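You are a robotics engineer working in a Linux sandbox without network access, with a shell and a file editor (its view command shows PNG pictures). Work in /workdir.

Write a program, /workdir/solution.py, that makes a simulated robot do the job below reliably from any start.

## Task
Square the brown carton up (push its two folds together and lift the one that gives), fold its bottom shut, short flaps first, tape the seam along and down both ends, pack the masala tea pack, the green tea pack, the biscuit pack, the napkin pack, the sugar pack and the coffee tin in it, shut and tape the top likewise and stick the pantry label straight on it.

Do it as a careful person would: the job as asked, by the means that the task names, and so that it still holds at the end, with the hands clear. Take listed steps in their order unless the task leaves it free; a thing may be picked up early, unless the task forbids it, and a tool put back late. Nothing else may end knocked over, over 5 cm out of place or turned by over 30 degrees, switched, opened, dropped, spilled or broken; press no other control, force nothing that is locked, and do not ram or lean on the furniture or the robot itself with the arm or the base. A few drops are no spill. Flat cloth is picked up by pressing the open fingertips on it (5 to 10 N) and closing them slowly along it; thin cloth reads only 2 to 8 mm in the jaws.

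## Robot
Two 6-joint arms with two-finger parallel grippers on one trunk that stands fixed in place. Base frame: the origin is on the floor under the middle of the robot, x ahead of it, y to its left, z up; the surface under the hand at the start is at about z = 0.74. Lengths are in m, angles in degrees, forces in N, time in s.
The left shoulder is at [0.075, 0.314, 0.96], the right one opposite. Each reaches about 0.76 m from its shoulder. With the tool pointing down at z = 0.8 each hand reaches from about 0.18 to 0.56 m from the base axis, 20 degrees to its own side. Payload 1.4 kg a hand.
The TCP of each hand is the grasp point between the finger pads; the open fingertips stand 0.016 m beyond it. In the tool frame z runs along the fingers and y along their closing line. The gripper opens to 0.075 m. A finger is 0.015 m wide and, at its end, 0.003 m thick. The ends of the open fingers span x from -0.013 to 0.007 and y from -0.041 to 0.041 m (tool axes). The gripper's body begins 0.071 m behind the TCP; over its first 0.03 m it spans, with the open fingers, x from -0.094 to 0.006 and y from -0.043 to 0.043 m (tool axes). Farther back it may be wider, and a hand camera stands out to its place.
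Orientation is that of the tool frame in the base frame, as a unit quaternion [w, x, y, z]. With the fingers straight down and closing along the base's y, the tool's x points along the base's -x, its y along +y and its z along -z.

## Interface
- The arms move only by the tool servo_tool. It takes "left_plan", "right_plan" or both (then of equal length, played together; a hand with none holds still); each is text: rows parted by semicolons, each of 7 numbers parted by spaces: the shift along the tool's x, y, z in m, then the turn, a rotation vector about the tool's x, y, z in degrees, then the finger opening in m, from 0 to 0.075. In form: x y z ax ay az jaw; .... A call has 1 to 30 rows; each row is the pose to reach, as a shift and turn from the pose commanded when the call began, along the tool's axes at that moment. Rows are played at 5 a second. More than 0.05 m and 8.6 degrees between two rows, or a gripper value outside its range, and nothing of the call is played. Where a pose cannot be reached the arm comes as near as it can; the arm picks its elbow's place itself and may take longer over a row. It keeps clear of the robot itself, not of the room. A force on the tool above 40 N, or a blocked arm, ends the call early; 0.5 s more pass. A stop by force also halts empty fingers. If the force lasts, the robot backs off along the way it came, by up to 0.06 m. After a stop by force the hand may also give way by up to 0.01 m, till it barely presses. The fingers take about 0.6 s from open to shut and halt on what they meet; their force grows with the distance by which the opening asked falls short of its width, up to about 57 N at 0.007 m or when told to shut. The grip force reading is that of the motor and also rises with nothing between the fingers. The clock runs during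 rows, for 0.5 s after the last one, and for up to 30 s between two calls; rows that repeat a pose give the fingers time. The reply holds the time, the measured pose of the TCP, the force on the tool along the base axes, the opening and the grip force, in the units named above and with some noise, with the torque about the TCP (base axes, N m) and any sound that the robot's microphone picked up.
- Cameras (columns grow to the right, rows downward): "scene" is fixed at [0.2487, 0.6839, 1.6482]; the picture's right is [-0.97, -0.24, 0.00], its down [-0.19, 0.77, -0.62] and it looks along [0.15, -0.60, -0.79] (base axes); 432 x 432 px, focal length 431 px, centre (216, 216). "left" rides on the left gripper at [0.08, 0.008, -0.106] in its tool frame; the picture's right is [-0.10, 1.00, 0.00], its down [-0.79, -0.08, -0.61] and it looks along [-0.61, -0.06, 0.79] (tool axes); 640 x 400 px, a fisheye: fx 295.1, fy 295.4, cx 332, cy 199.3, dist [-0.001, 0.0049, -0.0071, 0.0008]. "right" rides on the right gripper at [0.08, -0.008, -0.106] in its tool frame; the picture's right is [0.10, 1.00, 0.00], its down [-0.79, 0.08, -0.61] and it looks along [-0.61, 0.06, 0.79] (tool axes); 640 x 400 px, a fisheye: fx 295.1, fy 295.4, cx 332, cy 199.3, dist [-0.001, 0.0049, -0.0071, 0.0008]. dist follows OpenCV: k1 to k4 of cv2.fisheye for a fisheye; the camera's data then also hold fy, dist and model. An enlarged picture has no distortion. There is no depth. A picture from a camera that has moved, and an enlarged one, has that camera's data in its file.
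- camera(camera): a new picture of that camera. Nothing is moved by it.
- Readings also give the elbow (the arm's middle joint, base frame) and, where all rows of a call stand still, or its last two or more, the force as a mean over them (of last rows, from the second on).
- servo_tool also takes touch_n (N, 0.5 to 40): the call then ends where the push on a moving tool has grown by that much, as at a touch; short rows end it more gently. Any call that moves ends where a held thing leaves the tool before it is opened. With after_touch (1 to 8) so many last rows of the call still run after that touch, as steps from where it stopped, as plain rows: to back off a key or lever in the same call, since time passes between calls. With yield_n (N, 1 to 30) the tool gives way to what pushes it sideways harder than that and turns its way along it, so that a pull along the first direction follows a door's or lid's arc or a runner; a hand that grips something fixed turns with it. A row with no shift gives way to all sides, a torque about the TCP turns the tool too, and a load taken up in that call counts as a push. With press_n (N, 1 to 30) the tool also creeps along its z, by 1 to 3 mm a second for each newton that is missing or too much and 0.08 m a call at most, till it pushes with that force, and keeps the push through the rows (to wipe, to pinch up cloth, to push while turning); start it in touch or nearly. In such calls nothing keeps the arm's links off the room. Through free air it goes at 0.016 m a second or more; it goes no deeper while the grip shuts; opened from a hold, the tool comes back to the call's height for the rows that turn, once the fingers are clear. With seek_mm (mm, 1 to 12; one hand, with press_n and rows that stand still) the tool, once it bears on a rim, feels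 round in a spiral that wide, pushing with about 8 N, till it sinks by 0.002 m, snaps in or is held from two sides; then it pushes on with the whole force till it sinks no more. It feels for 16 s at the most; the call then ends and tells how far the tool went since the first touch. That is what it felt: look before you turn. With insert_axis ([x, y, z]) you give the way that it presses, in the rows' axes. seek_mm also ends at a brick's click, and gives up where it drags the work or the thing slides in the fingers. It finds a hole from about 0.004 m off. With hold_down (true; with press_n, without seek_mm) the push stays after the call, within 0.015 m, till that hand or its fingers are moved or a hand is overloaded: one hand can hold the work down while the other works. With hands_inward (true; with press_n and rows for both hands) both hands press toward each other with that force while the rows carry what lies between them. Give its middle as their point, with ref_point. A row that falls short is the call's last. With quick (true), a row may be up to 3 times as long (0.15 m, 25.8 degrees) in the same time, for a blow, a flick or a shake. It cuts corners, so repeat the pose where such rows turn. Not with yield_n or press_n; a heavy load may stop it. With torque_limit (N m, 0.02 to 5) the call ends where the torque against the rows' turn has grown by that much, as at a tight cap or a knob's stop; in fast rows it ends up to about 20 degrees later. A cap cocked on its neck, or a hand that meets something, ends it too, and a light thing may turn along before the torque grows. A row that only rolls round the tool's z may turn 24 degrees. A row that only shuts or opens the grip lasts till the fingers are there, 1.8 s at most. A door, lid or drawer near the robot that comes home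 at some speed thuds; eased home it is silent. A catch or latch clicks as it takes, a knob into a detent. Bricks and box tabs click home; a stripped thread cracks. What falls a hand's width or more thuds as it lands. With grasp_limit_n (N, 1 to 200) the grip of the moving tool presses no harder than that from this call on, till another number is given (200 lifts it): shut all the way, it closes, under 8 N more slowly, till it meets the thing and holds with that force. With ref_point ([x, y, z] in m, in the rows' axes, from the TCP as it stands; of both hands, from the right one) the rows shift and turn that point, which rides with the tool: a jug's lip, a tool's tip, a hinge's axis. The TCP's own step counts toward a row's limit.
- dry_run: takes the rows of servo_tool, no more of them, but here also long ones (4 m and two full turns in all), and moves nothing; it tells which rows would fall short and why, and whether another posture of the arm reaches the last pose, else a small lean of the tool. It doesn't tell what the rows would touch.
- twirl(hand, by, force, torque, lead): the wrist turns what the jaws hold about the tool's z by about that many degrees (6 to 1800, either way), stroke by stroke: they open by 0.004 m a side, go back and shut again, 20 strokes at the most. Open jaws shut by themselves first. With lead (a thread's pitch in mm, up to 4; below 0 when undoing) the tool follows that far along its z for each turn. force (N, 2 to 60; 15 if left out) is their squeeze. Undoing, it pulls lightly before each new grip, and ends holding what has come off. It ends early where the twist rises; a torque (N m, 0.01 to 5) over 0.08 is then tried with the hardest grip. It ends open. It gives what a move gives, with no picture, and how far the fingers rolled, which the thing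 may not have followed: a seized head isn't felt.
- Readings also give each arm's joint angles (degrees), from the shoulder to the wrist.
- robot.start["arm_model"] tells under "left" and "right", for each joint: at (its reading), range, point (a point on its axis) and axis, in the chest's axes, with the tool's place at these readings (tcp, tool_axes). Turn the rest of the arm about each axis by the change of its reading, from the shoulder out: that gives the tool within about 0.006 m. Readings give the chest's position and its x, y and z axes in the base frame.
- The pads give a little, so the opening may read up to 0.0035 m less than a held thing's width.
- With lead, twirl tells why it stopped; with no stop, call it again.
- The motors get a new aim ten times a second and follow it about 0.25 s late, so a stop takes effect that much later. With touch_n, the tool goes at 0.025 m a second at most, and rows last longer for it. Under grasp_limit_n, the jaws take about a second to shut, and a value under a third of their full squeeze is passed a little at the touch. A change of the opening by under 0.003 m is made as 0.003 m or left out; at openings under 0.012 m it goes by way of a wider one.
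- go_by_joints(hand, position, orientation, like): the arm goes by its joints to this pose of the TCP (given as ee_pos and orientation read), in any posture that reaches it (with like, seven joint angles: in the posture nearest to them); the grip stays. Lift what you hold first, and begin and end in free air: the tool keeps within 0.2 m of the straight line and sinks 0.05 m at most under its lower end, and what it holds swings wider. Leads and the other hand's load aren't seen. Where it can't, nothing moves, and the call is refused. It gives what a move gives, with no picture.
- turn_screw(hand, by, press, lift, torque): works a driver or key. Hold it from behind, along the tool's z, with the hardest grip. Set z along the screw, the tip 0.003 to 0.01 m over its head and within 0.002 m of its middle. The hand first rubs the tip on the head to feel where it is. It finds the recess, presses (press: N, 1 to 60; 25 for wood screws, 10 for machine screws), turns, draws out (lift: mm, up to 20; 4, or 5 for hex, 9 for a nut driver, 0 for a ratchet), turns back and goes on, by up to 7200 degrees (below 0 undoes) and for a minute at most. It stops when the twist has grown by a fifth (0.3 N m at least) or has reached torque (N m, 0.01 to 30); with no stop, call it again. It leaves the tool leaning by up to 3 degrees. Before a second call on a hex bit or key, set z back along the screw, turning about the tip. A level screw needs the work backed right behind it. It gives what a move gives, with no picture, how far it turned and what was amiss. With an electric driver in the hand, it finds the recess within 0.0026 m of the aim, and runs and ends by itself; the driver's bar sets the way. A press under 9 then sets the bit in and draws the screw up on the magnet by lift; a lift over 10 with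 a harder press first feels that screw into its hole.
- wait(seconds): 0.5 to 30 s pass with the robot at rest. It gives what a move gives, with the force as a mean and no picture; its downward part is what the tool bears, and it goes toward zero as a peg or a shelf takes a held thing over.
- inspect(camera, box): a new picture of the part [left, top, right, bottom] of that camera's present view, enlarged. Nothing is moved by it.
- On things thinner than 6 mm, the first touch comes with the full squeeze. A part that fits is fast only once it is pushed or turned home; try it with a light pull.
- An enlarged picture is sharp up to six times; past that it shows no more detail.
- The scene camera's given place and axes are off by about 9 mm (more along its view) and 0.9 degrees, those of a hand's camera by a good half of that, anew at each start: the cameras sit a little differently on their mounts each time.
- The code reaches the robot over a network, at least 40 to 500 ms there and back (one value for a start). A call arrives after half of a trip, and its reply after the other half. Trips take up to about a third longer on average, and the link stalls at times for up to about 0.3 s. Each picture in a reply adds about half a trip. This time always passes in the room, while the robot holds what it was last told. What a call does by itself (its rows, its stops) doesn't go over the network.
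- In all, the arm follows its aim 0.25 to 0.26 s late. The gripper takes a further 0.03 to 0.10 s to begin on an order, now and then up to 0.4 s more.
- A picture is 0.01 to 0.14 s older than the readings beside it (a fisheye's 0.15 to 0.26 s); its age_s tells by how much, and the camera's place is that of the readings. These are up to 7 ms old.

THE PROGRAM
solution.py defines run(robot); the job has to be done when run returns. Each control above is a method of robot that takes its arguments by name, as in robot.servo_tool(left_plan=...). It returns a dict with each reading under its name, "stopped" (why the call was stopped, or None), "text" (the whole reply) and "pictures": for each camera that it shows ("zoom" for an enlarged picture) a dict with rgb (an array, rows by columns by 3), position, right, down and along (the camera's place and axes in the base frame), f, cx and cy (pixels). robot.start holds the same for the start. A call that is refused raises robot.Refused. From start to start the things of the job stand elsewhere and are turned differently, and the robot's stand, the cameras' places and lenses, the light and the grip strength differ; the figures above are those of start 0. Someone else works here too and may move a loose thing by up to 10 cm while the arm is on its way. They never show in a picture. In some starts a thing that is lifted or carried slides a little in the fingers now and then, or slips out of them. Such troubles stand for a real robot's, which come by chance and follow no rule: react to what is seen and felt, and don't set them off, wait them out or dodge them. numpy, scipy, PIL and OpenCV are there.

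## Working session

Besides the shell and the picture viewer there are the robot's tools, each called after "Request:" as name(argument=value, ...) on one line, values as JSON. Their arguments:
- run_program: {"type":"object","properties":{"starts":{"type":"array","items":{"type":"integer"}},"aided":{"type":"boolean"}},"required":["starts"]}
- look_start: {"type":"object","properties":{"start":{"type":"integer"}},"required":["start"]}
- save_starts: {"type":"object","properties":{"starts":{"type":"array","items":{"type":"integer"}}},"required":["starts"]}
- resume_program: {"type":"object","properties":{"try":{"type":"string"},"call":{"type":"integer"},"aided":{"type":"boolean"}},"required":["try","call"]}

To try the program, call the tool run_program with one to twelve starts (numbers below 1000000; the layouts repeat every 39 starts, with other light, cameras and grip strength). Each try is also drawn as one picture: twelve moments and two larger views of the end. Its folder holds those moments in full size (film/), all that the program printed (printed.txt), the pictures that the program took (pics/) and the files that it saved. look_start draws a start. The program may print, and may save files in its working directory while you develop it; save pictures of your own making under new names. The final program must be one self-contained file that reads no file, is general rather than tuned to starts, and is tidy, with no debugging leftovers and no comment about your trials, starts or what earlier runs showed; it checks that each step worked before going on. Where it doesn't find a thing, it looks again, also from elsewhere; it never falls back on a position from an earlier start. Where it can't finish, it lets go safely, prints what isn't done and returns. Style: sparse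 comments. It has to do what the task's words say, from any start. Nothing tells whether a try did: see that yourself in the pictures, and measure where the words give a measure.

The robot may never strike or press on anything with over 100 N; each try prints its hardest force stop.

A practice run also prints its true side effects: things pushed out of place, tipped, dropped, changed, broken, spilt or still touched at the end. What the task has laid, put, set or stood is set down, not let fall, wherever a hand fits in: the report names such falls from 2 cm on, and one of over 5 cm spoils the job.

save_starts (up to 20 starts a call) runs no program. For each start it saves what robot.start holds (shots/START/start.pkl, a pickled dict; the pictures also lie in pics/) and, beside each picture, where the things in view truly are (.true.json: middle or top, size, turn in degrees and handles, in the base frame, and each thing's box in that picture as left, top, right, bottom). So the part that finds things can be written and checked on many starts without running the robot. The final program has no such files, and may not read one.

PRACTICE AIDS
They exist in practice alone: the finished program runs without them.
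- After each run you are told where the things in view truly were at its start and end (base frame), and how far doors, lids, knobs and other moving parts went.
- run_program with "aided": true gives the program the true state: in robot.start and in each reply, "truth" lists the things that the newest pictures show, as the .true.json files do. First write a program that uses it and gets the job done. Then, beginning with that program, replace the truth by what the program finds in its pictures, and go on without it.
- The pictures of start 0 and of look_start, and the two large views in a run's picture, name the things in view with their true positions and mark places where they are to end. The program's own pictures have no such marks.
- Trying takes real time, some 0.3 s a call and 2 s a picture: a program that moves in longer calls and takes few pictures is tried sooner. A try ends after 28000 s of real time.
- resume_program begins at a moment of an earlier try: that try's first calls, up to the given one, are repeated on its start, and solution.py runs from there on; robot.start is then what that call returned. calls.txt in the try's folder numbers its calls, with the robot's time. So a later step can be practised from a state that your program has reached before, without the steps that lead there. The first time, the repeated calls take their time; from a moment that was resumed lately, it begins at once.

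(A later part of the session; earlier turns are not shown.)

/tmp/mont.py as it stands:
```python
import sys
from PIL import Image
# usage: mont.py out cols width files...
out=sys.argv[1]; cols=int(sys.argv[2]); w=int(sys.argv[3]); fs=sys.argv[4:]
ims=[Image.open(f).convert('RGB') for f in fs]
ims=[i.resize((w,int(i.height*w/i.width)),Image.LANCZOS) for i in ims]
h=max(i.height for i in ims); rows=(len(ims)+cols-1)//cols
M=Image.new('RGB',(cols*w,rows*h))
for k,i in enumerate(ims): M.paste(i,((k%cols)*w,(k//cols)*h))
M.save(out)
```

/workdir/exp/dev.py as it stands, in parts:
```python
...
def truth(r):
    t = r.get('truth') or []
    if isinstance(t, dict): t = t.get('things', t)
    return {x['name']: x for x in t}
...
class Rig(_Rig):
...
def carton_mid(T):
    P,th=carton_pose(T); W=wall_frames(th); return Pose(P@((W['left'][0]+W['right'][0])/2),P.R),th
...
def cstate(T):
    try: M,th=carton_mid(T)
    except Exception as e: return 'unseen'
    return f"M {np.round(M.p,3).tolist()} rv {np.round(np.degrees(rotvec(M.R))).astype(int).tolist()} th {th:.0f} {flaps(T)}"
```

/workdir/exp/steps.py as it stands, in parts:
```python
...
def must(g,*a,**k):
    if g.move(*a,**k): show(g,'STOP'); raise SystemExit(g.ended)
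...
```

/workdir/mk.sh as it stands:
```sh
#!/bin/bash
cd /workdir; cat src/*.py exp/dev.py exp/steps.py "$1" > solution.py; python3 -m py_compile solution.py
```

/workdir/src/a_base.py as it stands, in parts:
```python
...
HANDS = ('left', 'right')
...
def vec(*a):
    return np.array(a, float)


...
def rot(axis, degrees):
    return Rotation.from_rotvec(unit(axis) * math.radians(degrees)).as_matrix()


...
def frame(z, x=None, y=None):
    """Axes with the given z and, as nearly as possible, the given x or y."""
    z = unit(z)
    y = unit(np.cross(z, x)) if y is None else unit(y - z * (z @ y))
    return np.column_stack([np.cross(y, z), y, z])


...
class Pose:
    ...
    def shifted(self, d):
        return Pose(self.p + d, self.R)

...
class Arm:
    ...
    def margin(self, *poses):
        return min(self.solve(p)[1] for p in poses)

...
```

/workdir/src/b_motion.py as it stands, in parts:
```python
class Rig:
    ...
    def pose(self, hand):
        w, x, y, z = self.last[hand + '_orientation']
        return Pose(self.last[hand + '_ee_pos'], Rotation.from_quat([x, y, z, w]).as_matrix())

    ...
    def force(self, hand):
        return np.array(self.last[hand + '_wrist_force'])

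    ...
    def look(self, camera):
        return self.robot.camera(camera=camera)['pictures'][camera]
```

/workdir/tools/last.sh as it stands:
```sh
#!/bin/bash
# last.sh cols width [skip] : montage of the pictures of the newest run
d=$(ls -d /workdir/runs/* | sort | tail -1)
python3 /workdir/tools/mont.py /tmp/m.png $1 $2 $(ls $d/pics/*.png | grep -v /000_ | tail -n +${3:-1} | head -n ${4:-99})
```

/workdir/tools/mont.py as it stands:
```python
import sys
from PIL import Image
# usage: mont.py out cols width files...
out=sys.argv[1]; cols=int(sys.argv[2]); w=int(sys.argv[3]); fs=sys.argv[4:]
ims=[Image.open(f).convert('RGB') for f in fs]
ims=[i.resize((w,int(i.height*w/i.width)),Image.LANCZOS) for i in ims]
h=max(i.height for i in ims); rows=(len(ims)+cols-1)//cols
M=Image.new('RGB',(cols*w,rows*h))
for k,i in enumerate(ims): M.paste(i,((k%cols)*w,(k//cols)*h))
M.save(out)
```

Request:
resume_program(try="037_start26", call=22, aided=true)

```text
start 26: the program ran to its end; ended at 74 s after 17 calls; force stops 0; side effects: none; picture: runs/039_start26/film.png
truly, at the start (base frame, m): brown carton middle [0.424, -0.087, 0.742], turned -91.0 degrees; masala tea pack middle [0.293, 0.08, 0.76], turned 8.0 degrees; brown carton inside top [0.38, -0.086, 0.828], turned -91.0 degrees; green tea pack middle [0.352, 0.306, 0.76], turned 34.0 degrees; biscuit pack middle [0.395, 0.134, 0.755], turned -73.0 degrees; napkin pack middle [0.507, 0.179, 0.753], turned -116.0 degrees; sugar pack middle [0.606, -0.123, 0.757], turned -158.0 degrees; coffee tin middle [0.288, 0.172, 0.76], turned 135.0 degrees; pantry label middle [0.734, -0.294, 0.815], turned -113.0 degrees; brown carton right bottom flap middle [0.33, -0.295, 0.745], turned to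 -0.0 degrees (shut 90.0, open 0.0); brown carton back bottom flap middle [0.327, -0.255, 0.752], turned to 0.0 degrees (shut 90.0, open 0.0); fuse carrier middle [0.293, 0.7, 0.765], turned 180.0 degrees; parts board middle [0.293, 0.7, 0.757], turned -90.0 degrees; brown carton back wall middle [0.421, -0.257, 0.752], turned to 178.0 degrees (shut 90.0, open 0.0); red tape gun middle [0.51, -0.56, 0.769], turned 0.0 degrees; cover plate middle [0.453, 0.695, 0.753], turned -90.0 degrees
truly, at the end (base frame, m): brown carton middle [0.238, -0.082, 0.876], turned -91.0 degrees; masala tea pack middle [0.256, 0.108, 0.76], turned 16.0 degrees; brown carton inside top [0.325, -0.084, 0.921], turned -91.0 degrees; green tea pack middle [0.352, 0.306, 0.76], turned 34.0 degrees; biscuit pack middle [0.339, 0.148, 0.755], turned -127.0 degrees; napkin pack middle [0.507, 0.179, 0.753], turned -116.0 degrees; sugar pack middle [0.606, -0.123, 0.757], turned -158.0 degrees; coffee tin middle [0.288, 0.172, 0.76], turned 135.0 degrees; pantry label middle [0.734, -0.294, 0.815], turned -113.0 degrees; brown carton back bottom flap middle [0.408, -0.125, 0.97], turned to -1.4 degrees (shut 90.0, open 0.0); brown carton back wall middle [0.407, -0.125, 0.876], turned to 103.6 degrees (shut 90.0, open 0.0); brown carton right bottom flap middle [0.32, -0.231, 0.966], turned to -0.8 degrees (shut 90.0, open 0.0); brown carton left bottom flap middle [0.325, 0.022, 0.966], turned to 1.2 degrees (shut 90.0, open 0.0); brown carton front bottom flap middle [0.239, -0.082, 0.97], turned to 0.9 degrees (shut 90.0, open 0.0); brown carton right wall middle [0.32, -0.23, 0.876], turned to 76.4 degrees (shut 90.0, open 0.0); brown carton left wall middle [0.325, 0.023, 0.876], turned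 to 76.4 degrees (shut 90.0, open 0.0)
truly, parts that move: brown carton right bottom flap turns from 90 (shut) to 0 (open) degrees: -0 at the start, -0.8 to -0 on the way, -0.8 at the end; brown carton back bottom flap turns from 90 (shut) to 0 (open) degrees: 0 at the start, -14.4 to 13 on the way, -1.4 at the end; brown carton back wall turns from 90 (shut) to 0 (open) degrees: 178 at the start, 103.5 to 178 on the way, 103.6 at the end; brown carton right wall turns from 90 (shut) to 0 (open) degrees: 73.7 at the start, 46.3 to 76.5 on the way, 76.4 at the end; brown carton left bottom flap turns from 90 (shut) to 0 (open) degrees: 1.3 at the start, 1.2 to 1.3 on the way, 1.2 at the end; brown carton left wall turns from 90 (shut) to 0 (open) degrees: 73.7 at the start, 46.3 to 76.5 on the way, 76.4 at the end; brown carton right top flap turns from 90 (shut) to 0 (open) degrees: -0.1 at the start, -0.1 to -0.1 on the way, -0.1 at the end; brown carton left top flap turns from 90 (shut) to 0 (open) degrees: 0.5 at the start, 0.5 to 0.5 on the way, 0.5 at the end
(np.float64(10.877376930441983), 'right', 20, -1)
in [-1.6, 0.1, 2.2] 0.06 [0.0, 3.0, 2.0] M [0.429, -0.103, 0.826] rv [0, 0, -1] th 74 
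shut [-0.2, -0.6, 0.6] 0.0042 [2.0, -5.0, 3.0] M [0.435, -0.105, 0.825] rv [0, 5, -5] th 62 bb=-14
0.33 [-1.6, -1.2, -1.8] 0.0037 [7.0, -4.0, 7.0] M [0.405, -0.082, 0.856] rv [1, 25, -4] th 51 bb=-11
0.67 [-1.3, -1.5, -1.3] 0.0032 [6.0, 0.0, 4.0] M [0.357, -0.068, 0.883] rv [1, 50, -3] th 46 bb=-6
1 [-2.0, 0.0, -3.2] 0.003 [-2.0, -4.0, -5.0] M [0.279, -0.105, 0.909] rv [0, 74, -3] th 72 bb=-3
90 [-4.0, -1.4, -5.6] 0.003 [-1.0, -2.0, -2.0] M [0.267, -0.105, 0.919] rv [-1, 83, -3] th 72 bb=-3
wait [-2.1, 0.3, -3.0] 0.003 [-1.0, -2.0, -2.0] M [0.267, -0.105, 0.919] rv [-1, 83, -3] th 72 bb=-3
dn [0.4, 2.1, -0.9] 0.003 [2.0, -1.0, -3.0] M [0.269, -0.105, 0.898] rv [-1, 83, -3] th 72 bb=-3
dn [-1.9, -1.0, -0.8] 0.003 [-3.0, -1.0, -2.0] M [0.29, -0.106, 0.888] rv [-1, 85, -3] th 72 
dn [0.5, 1.4, 1.0] 0.003 [-7.0, 3.0, -0.0] M [0.309, -0.103, 0.877] rv [0, 90, -1] th 76 bb=6
dn [-1.6, -1.9, 8.2] 0.0034 [-6.0, 2.0, 23.0] M [0.338, -0.105, 0.881] rv [1, 96, -1] th 76 bb=13
open [0.1, 0.9, 1.5] 0.0304 [-3.0, 1.0, 4.0] M [0.323, -0.104, 0.875] rv [1, 90, -1] th 76
```

```bash
cd /workdir
cat runs/039_start26/calls.txt | tail -3
cat >> exp/steps.py <<'EOF'
def stand(T):
    """frame at the middle of the upper opening, z up, y along the long walls (left)"""
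    M,th=carton_mid(T); y=M.R[:,1]*np.sign(M.R[1,1]); R=frame(Z,y=y)
    return Pose(M.p+0.0505*Z,R),th
def finger(p,out,tilt,side=1):
    """closed tip at p; hand leans toward `out`; side=1: camera toward out"""
    z=-math.cos(math.radians(tilt))*Z-math.sin(math.radians(tilt))*out
    R=frame(z,x=side*out); return Pose(p-R@vec(-0.003,0,0.016),R)
def rp(g,tag,cam=None):
    T=truth(g.robot.camera(camera=cam) if cam else g.last)
    print(tag,*[f"{h[0]} F{np.round(g.force(h)).astype(int).tolist()} e{np.round(1000*(g.pose(h).p-g.cmd[h].p)).astype(int).tolist()}" for h in HANDS],cstate(T),(g.ended or '')[:50]); return T
EOF
cat > exp/e16.py <<'EOF'
def run(robot):
    g = Rig(robot)
    both=lambda f,**k: must(g,**{h:f(h) for h in HANDS},**k)
    c=g.cmd['right']; must(g,right=[c.shifted(-0.055*c.R[:,2])])
    T=truth(robot.camera(camera='scene')); O,th=stand(T); print(O,th)
    def at(h,a,r=0.062,lift=0):
        s=1 if h=='left' else -1; out=s*O.R[:,1]; A=math.radians(a)
        p=O.p+out*(0.127-r*math.sin(A)+0.009*math.cos(A))+Z*(r*math.cos(A)+0.003*math.sin(A)+lift)
        return finger(p,out,np.interp(a,(0,90,135),(48,35,25)))
    print([[round(g.arm[h].margin(at(h,a))) for a in (-25,0,45,90,135)] for h in HANDS])
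    both(lambda h:[(at(h,-25,lift=0.05),0),at(h,-25)]); g.look('left'); rp(g,'at','scene')
    for A in ((-10,0,10,20),(35,50),(70,90),(110,130),(145,)):
        both(lambda h:[at(h,a) for a in A],speed=0.06); rp(g,A[-1])
    g.look('scene')
    both(lambda h:[at(h,a) for a in (120,90,60)],speed=0.06); rp(g,'back')
    both(lambda h:[at(h,30),at(h,0,lift=0.03)],speed=0.06); rp(g,'free','scene')
    g.last=robot.wait(seconds=10); rp(g,'10s')
EOF
./mk.sh exp/e16.py
```

```text
37 72.7 s servo_tool
38 74.0 s servo_tool
39 74.3 s camera
```

Request:
resume_program(try="039_start26", call=16, aided=true)

```text
start 26: the program ran to its end; ended at 67 s after 15 calls; force stops 0; side effects: none; picture: runs/040_start26/film.png
truly, at the start (base frame, m): brown carton middle [0.424, -0.087, 0.742], turned -91.0 degrees; masala tea pack middle [0.293, 0.08, 0.76], turned 8.0 degrees; brown carton inside top [0.38, -0.086, 0.828], turned -91.0 degrees; green tea pack middle [0.352, 0.306, 0.76], turned 34.0 degrees; biscuit pack middle [0.395, 0.134, 0.755], turned -73.0 degrees; napkin pack middle [0.507, 0.179, 0.753], turned -116.0 degrees; sugar pack middle [0.606, -0.123, 0.757], turned -158.0 degrees; coffee tin middle [0.288, 0.172, 0.76], turned 135.0 degrees; pantry label middle [0.734, -0.294, 0.815], turned -113.0 degrees; brown carton right bottom flap middle [0.33, -0.295, 0.745], turned to -0.0 degrees (shut 90.0, open 0.0); brown carton back bottom flap middle [0.327, -0.255, 0.752], turned to 0.0 degrees (shut 90.0, open 0.0); fuse carrier middle [0.293, 0.7, 0.765], turned 180.0 degrees; parts board middle [0.293, 0.7, 0.757], turned -90.0 degrees; brown carton back wall middle [0.421, -0.257, 0.752], turned to 178.0 degrees (shut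 90.0, open 0.0); red tape gun middle [0.51, -0.56, 0.769], turned 0.0 degrees; cover plate middle [0.453, 0.695, 0.753], turned -90.0 degrees
truly, at the end (base frame, m): brown carton middle [0.428, -0.078, 0.742], turned -91.0 degrees; masala tea pack middle [0.292, 0.089, 0.76], turned 9.0 degrees; brown carton inside top [0.383, -0.078, 0.828], turned -91.0 degrees; green tea pack middle [0.352, 0.306, 0.76], turned 34.0 degrees; biscuit pack middle [0.394, 0.134, 0.755], turned -73.0 degrees; napkin pack middle [0.507, 0.179, 0.753], turned -116.0 degrees; sugar pack middle [0.606, -0.123, 0.757], turned -158.0 degrees; coffee tin middle [0.288, 0.172, 0.76], turned 135.0 degrees; pantry label middle [0.734, -0.294, 0.815], turned -113.0 degrees; brown carton back wall middle [0.426, -0.242, 0.793], turned to 163.9 degrees (shut 90.0, open 0.0); brown carton left wall middle [0.428, -0.034, 0.769], turned to 16.1 degrees (shut 90.0, open 0.0); brown carton right wall middle [0.426, -0.286, 0.765], turned to 16.1 degrees (shut 90.0, open 0.0); brown carton back bottom flap middle [0.333, -0.241, 0.793], turned to 0.1 degrees (shut 90.0, open 0.0); brown carton back top flap middle [0.52, -0.242, 0.793], turned to 0.1 degrees (shut 90.0, open 0.0); brown carton left bottom flap middle [0.338, -0.034, 0.769], turned to 0.4 degrees (shut 90.0, open 0.0); brown carton left top flap middle [0.518, -0.035, 0.769], turned to 0.1 degrees (shut 90.0, open 0.0)
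truly, parts that move: brown carton right bottom flap turns from 90 (shut) to 0 (open) degrees: -0 at the start, -0.1 to -0 on the way, -0.1 at the end; brown carton back bottom flap turns from 90 (shut) to 0 (open) degrees: 0 at the start, 0 to 0.1 on the way, 0.1 at the end; brown carton back wall turns from 90 (shut) to 0 (open) degrees: 178 at the start, 78.8 to 178 on the way, 163.9 at the end; brown carton left wall turns from 90 (shut) to 0 (open) degrees: 2 at the start, 2 to 101.2 on the way, 16.1 at the end; brown carton left bottom flap turns from 90 (shut) to 0 (open) degrees: 0 at the start, 0 to 0.6 on the way, 0.4 at the end; brown carton left top flap turns from 90 (shut) to 0 (open) degrees: 0 at the start, 0 to 0.1 on the way, 0.1 at the end; brown carton back top flap turns from 90 (shut) to 0 (open) degrees: 0 at the start, 0 to 0.1 on the way, 0.1 at the end; brown carton front top flap turns from 90 (shut) to 0 (open) degrees: 0 at the start, 0 to 0 on the way, 0 at the end
[0.4269, -0.1407, 0.8394] x[1.0, -0.02, 0.0] z[0.0, 0.0, 1.0] 32.0
[[45, 47, 52, 50, 45], [5, 10, 25, 33, 36]]
at l F[4, 0, 0] e[1, 0, 3] r F[1, 0, 2] e[2, 0, 3] M [0.427, -0.153, 0.784] rv [0, 0, -1] th 29  
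20 l F[-2, 1, 0] e[0, -1, 2] r F[4, -3, 0] e[0, -1, 0] M [0.428, -0.153, 0.784] rv [0, 0, -1] th 29  
50 l F[-4, 3, -1] e[-1, 1, 2] r F[3, -2, 0] e[0, -1, 0] M [0.427, -0.153, 0.784] rv [0, 0, -1] th 29  
90 l F[-2, 2, 2] e[-2, 1, 1] r F[0, -1, 1] e[1, -1, 4] M [0.427, -0.153, 0.784] rv [0, 0, -1] th 29  
130 l F[5, -3, 1] e[1, -1, 3] r F[-2, 0, 0] e[1, -1, 4] M [0.427, -0.158, 0.773] rv [0, 0, 0] th 20  
145 l F[0, 0, 1] e[-1, -3, 4] r F[0, 1, 0] e[1, 2, 4] M [0.427, -0.16, 0.767] rv [0, 0, 0] th 16  
back l F[2, -3, 0] e[0, 0, -2] r F[1, 0, -2] e[0, 0, -3] M [0.427, -0.16, 0.767] rv [0, 0, 0] th 16  
free l F[3, -2, 0] e[1, -1, -3] r F[-3, 2, -2] e[-1, 0, 1] M [0.427, -0.16, 0.767] rv [0, 0, 0] th 16  
10s l F[1, -1, 1] e[1, -1, -3] r F[-1, 1, 0] e[0, 0, 1] M [0.427, -0.16, 0.767] rv [0, 0, 0] th 16
```

Request:
resume_program(try="039_start26", call=38, aided=true)

```text
start 26: the program crashed; ended at 79 s after 3 calls; force stops 0; side effects: none; picture: runs/041_start26/film.png
truly, at the start (base frame, m): brown carton middle [0.424, -0.087, 0.742], turned -91.0 degrees; masala tea pack middle [0.293, 0.08, 0.76], turned 8.0 degrees; brown carton inside top [0.38, -0.086, 0.828], turned -91.0 degrees; green tea pack middle [0.352, 0.306, 0.76], turned 34.0 degrees; biscuit pack middle [0.395, 0.134, 0.755], turned -73.0 degrees; napkin pack middle [0.507, 0.179, 0.753], turned -116.0 degrees; sugar pack middle [0.606, -0.123, 0.757], turned -158.0 degrees; coffee tin middle [0.288, 0.172, 0.76], turned 135.0 degrees; pantry label middle [0.734, -0.294, 0.815], turned -113.0 degrees; brown carton right bottom flap middle [0.33, -0.295, 0.745], turned to -0.0 degrees (shut 90.0, open 0.0); brown carton back bottom flap middle [0.327, -0.255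, 0.752], turned to 0.0 degrees (shut 90.0, open 0.0); fuse carrier middle [0.293, 0.7, 0.765], turned 180.0 degrees; parts board middle [0.293, 0.7, 0.757], turned -90.0 degrees; brown carton back wall middle [0.421, -0.257, 0.752], turned to 178.0 degrees (shut 90.0, open 0.0); red tape gun middle [0.51, -0.56, 0.769], turned 0.0 degrees; cover plate middle [0.453, 0.695, 0.753], turned -90.0 degrees
truly, at the end (base frame, m): brown carton middle [0.239, -0.082, 0.876], turned -91.0 degrees; masala tea pack middle [0.256, 0.108, 0.76], turned 16.0 degrees; brown carton inside top [0.325, -0.084, 0.921], turned -91.0 degrees; green tea pack middle [0.352, 0.306, 0.76], turned 34.0 degrees; biscuit pack middle [0.339, 0.148, 0.755], turned -127.0 degrees; napkin pack middle [0.507, 0.179, 0.753], turned -116.0 degrees; sugar pack middle [0.606, -0.123, 0.757], turned -158.0 degrees; coffee tin middle [0.288, 0.172, 0.76], turned 135.0 degrees; pantry label middle [0.734, -0.294, 0.815], turned -113.0 degrees; brown carton right bottom flap middle [0.32, -0.231, 0.966], turned to -0.8 degrees (shut 90.0, open 0.0); brown carton left bottom flap middle [0.325, 0.022, 0.966], turned to 1.2 degrees (shut 90.0, open 0.0); brown carton back bottom flap middle [0.408, -0.125, 0.97], turned to -1.4 degrees (shut 90.0, open 0.0); brown carton right wall middle [0.32, -0.23, 0.876], turned to 76.4 degrees (shut 90.0, open 0.0); brown carton left wall middle [0.325, 0.023, 0.876], turned to 76.4 degrees (shut 90.0, open 0.0); brown carton front bottom flap middle [0.239, -0.082, 0.97], turned to 0.9 degrees (shut 90.0, open 0.0); brown carton back wall middle [0.407, -0.125, 0.876], turned to 103.6 degrees (shut 90.0, open 0.0)
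truly, parts that move: brown carton right bottom flap turns from 90 (shut) to 0 (open) degrees: -0 at the start, -0.8 to -0 on the way, -0.8 at the end; brown carton back bottom flap turns from 90 (shut) to 0 (open) degrees: 0 at the start, -14.4 to 13 on the way, -1.4 at the end; brown carton back wall turns from 90 (shut) to 0 (open) degrees: 178 at the start, 103.5 to 178 on the way, 103.6 at the end; brown carton right wall turns from 90 (shut) to 0 (open) degrees: 73.7 at the start, 46.3 to 76.5 on the way, 76.4 at the end; brown carton left bottom flap turns from 90 (shut) to 0 (open) degrees: 1.3 at the start, 1.2 to 1.3 on the way, 1.2 at the end; brown carton left wall turns from 90 (shut) to 0 (open) degrees: 73.7 at the start, 46.3 to 76.5 on the way, 76.4 at the end; brown carton right top flap turns from 90 (shut) to 0 (open) degrees: -0.1 at the start, -0.1 to 0.3 on the way, 0.3 at the end; brown carton left top flap turns from 90 (shut) to 0 (open) degrees: 0.5 at the start, 0.5 to 0.5 on the way, 0.5 at the end
[0.3227, -0.1036, 0.9258] x[1.0, -0.02, 0.0] z[0.0, 0.0, 1.0] 76.4
[[43, 45, 46, 48, 46], [0, 4, 19, 33, 39]]
STOP t=79.0 l at [0.326, 0.093, 1.029] off [0, 0, 0] [0.0, 0.0, 0.0] F [0, 1, 1] w 0.0 q [26, -2, 100, 56, 56, -41] right hand out of reach, approached as far as the arm can: r
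STOP t=79.0 r at [0.343, -0.248, 1.036] off [0, 0, 0] [0.0, 0.0, 0.0] F [4, -2, 3] w 0.0054 q [-5, 3, 92, 88, 48, -96] right hand out of reach, approached as far as the arm can: r
right hand out of reach, approached as far as the arm can: row 11 (row 11: joint 4 at its end (1 is at the shoulder); short by 0.012 m and 2.0 degrees)
```

```bash
cd /workdir; python3 - <<'EOF'
s=open('exp/steps.py').read()
s=s.replace("def finger(p,out,tilt,side=1):","def finger(p,out,tilt,side=1,lean=0):").replace("R=frame(z,x=side*out); return","R=rot(Y,-lean)@frame(z,x=side*out); return")
open('exp/steps.py','w').write(s)
s=open('exp/e16.py').read()
s=s.replace("(48,35,25)))","(33,30,25)),lean=np.interp(a,(0,90),(20,5)) if s<0 else 0)").replace("lift=0.05","lift=0.03")
open('exp/e16.py','w').write(s)
EOF
./mk.sh exp/e16.py
```

```text
(no output)
```

Request:
resume_program(try="039_start26", call=38, aided=true)

```text
start 26: the program ran to its end; ended at 103 s after 15 calls; force stops 0; side effects: none; picture: runs/042_start26/film.png
truly, at the start (base frame, m): brown carton middle [0.424, -0.087, 0.742], turned -91.0 degrees; masala tea pack middle [0.293, 0.08, 0.76], turned 8.0 degrees; brown carton inside top [0.38, -0.086, 0.828], turned -91.0 degrees; green tea pack middle [0.352, 0.306, 0.76], turned 34.0 degrees; biscuit pack middle [0.395, 0.134, 0.755], turned -73.0 degrees; napkin pack middle [0.507, 0.179, 0.753], turned -116.0 degrees; sugar pack middle [0.606, -0.123, 0.757], turned -158.0 degrees; coffee tin middle [0.288, 0.172, 0.76], turned 135.0 degrees; pantry label middle [0.734, -0.294, 0.815], turned -113.0 degrees; brown carton right bottom flap middle [0.33, -0.295, 0.745], turned to -0.0 degrees (shut 90.0, open 0.0); brown carton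 back bottom flap middle [0.327, -0.255, 0.752], turned to 0.0 degrees (shut 90.0, open 0.0); fuse carrier middle [0.293, 0.7, 0.765], turned 180.0 degrees; parts board middle [0.293, 0.7, 0.757], turned -90.0 degrees; brown carton back wall middle [0.421, -0.257, 0.752], turned to 178.0 degrees (shut 90.0, open 0.0); red tape gun middle [0.51, -0.56, 0.769], turned 0.0 degrees; cover plate middle [0.453, 0.695, 0.753], turned -90.0 degrees
truly, at the end (base frame, m): brown carton middle [0.256, -0.061, 0.876], turned -41.0 degrees; masala tea pack middle [0.256, 0.108, 0.76], turned 16.0 degrees; brown carton inside top [0.313, 0.005, 0.921], turned -41.0 degrees; green tea pack middle [0.352, 0.306, 0.76], turned 34.0 degrees; biscuit pack middle [0.339, 0.148, 0.755], turned -127.0 degrees; napkin pack middle [0.507, 0.179, 0.753], turned -116.0 degrees; sugar pack middle [0.606, -0.123, 0.757], turned -158.0 degrees; coffee tin middle [0.288, 0.172, 0.76], turned 135.0 degrees; pantry label middle [0.734, -0.294, 0.815], turned -113.0 degrees; brown carton left bottom flap middle [0.247, 0.022, 0.966], turned to 1.3 degrees (shut 90.0, open 0.0); brown carton front bottom flap middle [0.256, -0.061, 0.97], turned to 0.6 degrees (shut 90.0, open 0.0); brown carton back bottom flap middle [0.428, -0.06, 0.97], turned to 0.3 degrees (shut 90.0, open 0.0); brown carton left wall middle [0.247, 0.023, 0.876], turned to 39.9 degrees (shut 90.0, open 0.0); brown carton right bottom flap middle [0.437, -0.144, 0.966], turned to 0.2 degrees (shut 90.0, open 0.0); brown carton back wall middle [0.428, -0.06, 0.876], turned to 140.1 degrees (shut 90.0, open 0.0); brown carton right wall middle [0.437, -0.144, 0.876], turned to 39.9 degrees (shut 90.0, open 0.0)
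truly, parts that move: brown carton right bottom flap turns from 90 (shut) to 0 (open) degrees: -0 at the start, -0.8 to 5.7 on the way, 0.2 at the end; brown carton back bottom flap turns from 90 (shut) to 0 (open) degrees: 0 at the start, -2.8 to 0.3 on the way, 0.3 at the end; brown carton back wall turns from 90 (shut) to 0 (open) degrees: 178 at the start, 103.6 to 178 on the way, 140.1 at the end; brown carton left bottom flap turns from 90 (shut) to 0 (open) degrees: 1.2 at the start, -0.4 to 9.8 on the way, 1.3 at the end; brown carton front bottom flap turns from 90 (shut) to 0 (open) degrees: 0.9 at the start, -6.1 to 0.9 on the way, 0.6 at the end; brown carton right wall turns from 90 (shut) to 0 (open) degrees: 76.4 at the start, 2 to 76.4 on the way, 39.9 at the end; brown carton left wall turns from 90 (shut) to 0 (open) degrees: 76.4 at the start, 2 to 76.4 on the way, 39.9 at the end; brown carton left top flap turns from 90 (shut) to 0 (open) degrees: -0.7 at the start, -0.7 to -0.7 on the way, -0.7 at the end
[0.3227, -0.1036, 0.9258] x[1.0, -0.02, 0.0] z[0.0, 0.0, 1.0] 76.4
[[30, 30, 34, 42, 46], [19, 28, 32, 37, 45]]
at l F[1, 0, 2] e[1, 1, 1] r F[2, 0, 2] e[0, 0, 0] M [0.323, -0.103, 0.876] rv [1, 90, 0] th 76  
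20 l F[-3, 3, -1] e[-1, 6, 1] r F[-2, 0, -3] e[-3, -5, -1] M [0.341, -0.108, 0.875] rv [-7, 90, 7] th 70 lb=6 rb=5 
50 l F[-1, 5, 3] e[-1, 9, 8] r F[0, -6, 3] e[9, -11, 8] M [0.352, -0.117, 0.875] rv [-17, 89, 17] th 41 bb=-3 fb=-6 lb=10 rb=6 
90 l F[2, 2, 4] e[3, 2, 10] r F[1, -2, 5] e[10, -6, 9] M [0.32, -0.107, 0.875] rv [-28, 87, 28] th 16 bb=-2 fb=-2 lb=3 rb=3 
130 l F[-2, 5, 12] e[6, -12, 37] r F[0, -2, 7] e[25, 6, 22] M [0.323, -0.105, 0.875] rv [-30, 87, 29] th 3  
145 l F[-2, 4, 10] e[8, -19, 35] r F[2, 2, 4] e[14, 7, 11] M [0.324, -0.108, 0.875] rv [-32, 86, 32] th 2  
back l F[0, -1, -1] e[-1, 1, -4] r F[-2, 1, -3] e[0, -1, -2] M [0.329, -0.093, 0.881] rv [-32, 76, 37] th 27  
free l F[-1, 0, -2] e[0, 0, -3] r F[1, 1, 0] e[0, -1, -2] M [0.342, -0.061, 0.875] rv [-39, 84, 39] th 40  
10s l F[0, 0, 0] e[0, 0, -3] r F[0, 1, 0] e[0, -1, -2] M [0.342, -0.061, 0.875] rv [-39, 84, 39] th 40
```

```bash
cd /workdir
cat > exp/e17.py <<'EOF'
def run(robot):
    g = Rig(robot)
    must(g,right=[g.cmd['right'].shifted(0.003*Z),0.0,0.0],grasp_limit_n=40)
    T=truth(robot.camera(camera='scene')); O,th=stand(T); print(O,th)
    K=O@vec(0.085,0.127-0.085*math.cos(math.radians(th)),0)
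    def at(a,r=0.066,lift=0,push=0):
        out=O.R[:,1]; A=math.radians(a); d=np.interp(a,(20,70),(0.04,0.06))
        p=K-d*O.R[:,0]+out*(-r*math.sin(A)+0.009*math.cos(A))+Z*(r*math.cos(A)+0.003*math.sin(A)+lift)
        return finger(p,out,np.interp(a,(0,90,135),(38,32,25)))
    must(g,left=[(at(-35,lift=0.03),0),at(-35)]); rp(g,'at','left')
    for A in ((-10,0),(15,),(30,),(45,),(60,),(75,),(90,),(110,),(130,),(150,)):
        must(g,left=[at(a) for a in A],speed=0.06); rp(g,A[-1],'scene' if A[-1] in (45,90,150) else None)
    must(g,left=[at(a) for a in (120,90,60)],speed=0.06); rp(g,'back')
    must(g,left=[at(30),at(0,lift=0.03)],speed=0.06); rp(g,'free','scene')
    g.last=robot.wait(seconds=10); rp(g,'10s')
EOF
./mk.sh exp/e17.py
```

```text
(no output)
```

Request:
resume_program(try="039_start26", call=38, aided=true)

```text
start 26: the program crashed; ended at 90 s after 14 calls; force stops 0; side effects: st carton back bottom is still touched; st carton left bottom is still touched; picture: runs/043_start26/film.png
truly, at the start (base frame, m): brown carton middle [0.424, -0.087, 0.742], turned -91.0 degrees; masala tea pack middle [0.293, 0.08, 0.76], turned 8.0 degrees; brown carton inside top [0.38, -0.086, 0.828], turned -91.0 degrees; green tea pack middle [0.352, 0.306, 0.76], turned 34.0 degrees; biscuit pack middle [0.395, 0.134, 0.755], turned -73.0 degrees; napkin pack middle [0.507, 0.179, 0.753], turned -116.0 degrees; sugar pack middle [0.606, -0.123, 0.757], turned -158.0 degrees; coffee tin middle [0.288, 0.172, 0.76], turned 135.0 degrees; pantry label middle [0.734, -0.294, 0.815], turned -113.0 degrees; brown carton right bottom flap middle [0.33, -0.295, 0.745], turned to -0.0 degrees (shut 90.0, open 0.0); brown carton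 back bottom flap middle [0.327, -0.255, 0.752], turned to 0.0 degrees (shut 90.0, open 0.0); fuse carrier middle [0.293, 0.7, 0.765], turned 180.0 degrees; parts board middle [0.293, 0.7, 0.757], turned -90.0 degrees; brown carton back wall middle [0.421, -0.257, 0.752], turned to 178.0 degrees (shut 90.0, open 0.0); red tape gun middle [0.51, -0.56, 0.769], turned 0.0 degrees; cover plate middle [0.453, 0.695, 0.753], turned -90.0 degrees
truly, at the end (base frame, m): brown carton middle [0.254, -0.172, 0.876], turned -93.0 degrees; masala tea pack middle [0.256, 0.108, 0.76], turned 16.0 degrees; brown carton inside top [0.341, -0.176, 0.921], turned -93.0 degrees; biscuit pack middle [0.339, 0.148, 0.755], turned -127.0 degrees; napkin pack middle [0.507, 0.179, 0.753], turned -116.0 degrees; sugar pack middle [0.606, -0.123, 0.757], turned -158.0 degrees; coffee tin middle [0.288, 0.172, 0.76], turned 135.0 degrees; pantry label middle [0.734, -0.294, 0.815], turned -113.0 degrees; brown carton back bottom flap middle [0.421, -0.15, 0.97], turned to 6.7 degrees (shut 90.0, open 0.0); brown carton left bottom flap middle [0.346, -0.035, 0.966], turned to 1.0 degrees (shut 90.0, open 0.0); brown carton back wall middle [0.426, -0.15, 0.876], turned to 80.1 degrees (shut 90.0, open 0.0); brown carton left wall middle [0.346, -0.034, 0.876], turned to 99.9 degrees (shut 90.0, open 0.0); brown carton front bottom flap middle [0.255, -0.172, 0.97], turned to 0.8 degrees (shut 90.0, open 0.0); brown carton right bottom flap middle [0.334, -0.288, 0.966], turned to -0.8 degrees (shut 90.0, open 0.0); brown carton right wall middle [0.334, -0.288, 0.876], turned to 99.9 degrees (shut 90.0, open 0.0); brown carton back top flap middle [0.425, -0.15, 0.783], turned to 1.4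 degrees (shut 90.0, open 0.0)
truly, parts that move: brown carton right bottom flap turns from 90 (shut) to 0 (open) degrees: -0 at the start, -0.8 to -0 on the way, -0.8 at the end; brown carton back bottom flap turns from 90 (shut) to 0 (open) degrees: 0 at the start, -1.5 to 7.5 on the way, 6.7 at the end; brown carton back wall turns from 90 (shut) to 0 (open) degrees: 178 at the start, 80 to 178 on the way, 80.1 at the end; brown carton left bottom flap turns from 90 (shut) to 0 (open) degrees: 1.2 at the start, 1 to 3.1 on the way, 1 at the end; brown carton front bottom flap turns from 90 (shut) to 0 (open) degrees: 0.9 at the start, 0.8 to 0.9 on the way, 0.8 at the end; brown carton right wall turns from 90 (shut) to 0 (open) degrees: 76.4 at the start, 76.4 to 100 on the way, 99.9 at the end; brown carton left wall turns from 90 (shut) to 0 (open) degrees: 76.4 at the start, 76.4 to 100 on the way, 99.9 at the end; brown carton back top flap turns from 90 (shut) to 0 (open) degrees: 1.3 at the start, 0.8 to 1.4 on the way, 1.4 at the end
[0.3428, -0.106, 0.9263] x[1.0, -0.01, 0.0] z[0.0, 0.0, 1.0] 77.1
at l F[2, 0, 1] e[0, 1, 4] r F[1, 1, 2] e[-3, 0, 0] M [0.343, -0.106, 0.876] rv [1, 90, -1] th 77 bb=8 
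0 l F[1, 0, 0] e[-1, 3, 0] r F[0, 0, 2] e[-3, 0, 0] M [0.343, -0.106, 0.876] rv [1, 90, -1] th 77 bb=8 lb=3 
15 l F[-1, 5, -1] e[6, 16, -2] r F[0, -1, 3] e[-4, -1, 0] M [0.342, -0.107, 0.875] rv [1, 90, -1] th 77 bb=8 lb=3 
30 l F[-2, 8, 1] e[10, 25, 4] r F[1, -2, 2] e[-4, -4, 0] M [0.341, -0.121, 0.875] rv [1, 90, -1] th 84 bb=7 lb=2 
45 l F[-2, 12, 4] e[15, 32, 14] r F[1, -4, 3] e[-5, -9, 1] M [0.339, -0.135, 0.875] rv [1, 90, -1] th 90 bb=7 lb=2 
60 l F[2, 10, 12] e[21, 38, 27] r F[2, -4, 2] e[-5, -14, 1] M [0.338, -0.144, 0.875] rv [2, 90, -2] th 93 bb=7 lb=2 
75 l F[3, 13, 16] e[26, 41, 42] r F[1, -6, 3] e[-5, -17, 1] M [0.339, -0.153, 0.875] rv [2, 90, -2] th 98 bb=7 
90 l F[-4, 15, 16] e[28, 40, 58] r F[2, -6, 2] e[-4, -21, 1] M [0.34, -0.161, 0.875] rv [2, 90, -2] th 100 bb=7 
STOP t=90.3 l at [0.397, -0.013, 0.999] off [0, 0, 0] [0.0, 0.0, 0.0] F [-1, 15, 17] w 0.0 q [40, 24, 74, 54, 73, -42] left hand out of reach, approached as far as the arm can: ro
STOP t=90.3 r at [0.421, -0.148, 0.985] off [-4, -21, 1] [-2.8, 1.2, -2.1] F [1, -6, 3] w 0.0028 q [23, 21, 78, 70, 76, -64] left hand out of reach, approached as far as the arm can: ro
left hand out of reach, approached as far as the arm can: row 1 (row 1: the arm would meet the other arm; short by 0.012 m and 2.0 degrees)
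```

```bash
cd /workdir; ls runs/043_start26/pics runs/043_start26/film; tools/last.sh 3 432 2 3
```

```text
runs/043_start26/film:
00_73s.png
01_73s.png
02_76s.png
03_76s.png
04_82s.png
05_82s.png
06_86s.png
07_86s.png
08_89s.png
09_89s.png
10_90s.png
11_90s.png

runs/043_start26/pics:
055_scene.json
055_scene.png
057_left.json
057_left.png
063_scene.json
063_scene.png
067_scene.json
067_scene.png
```

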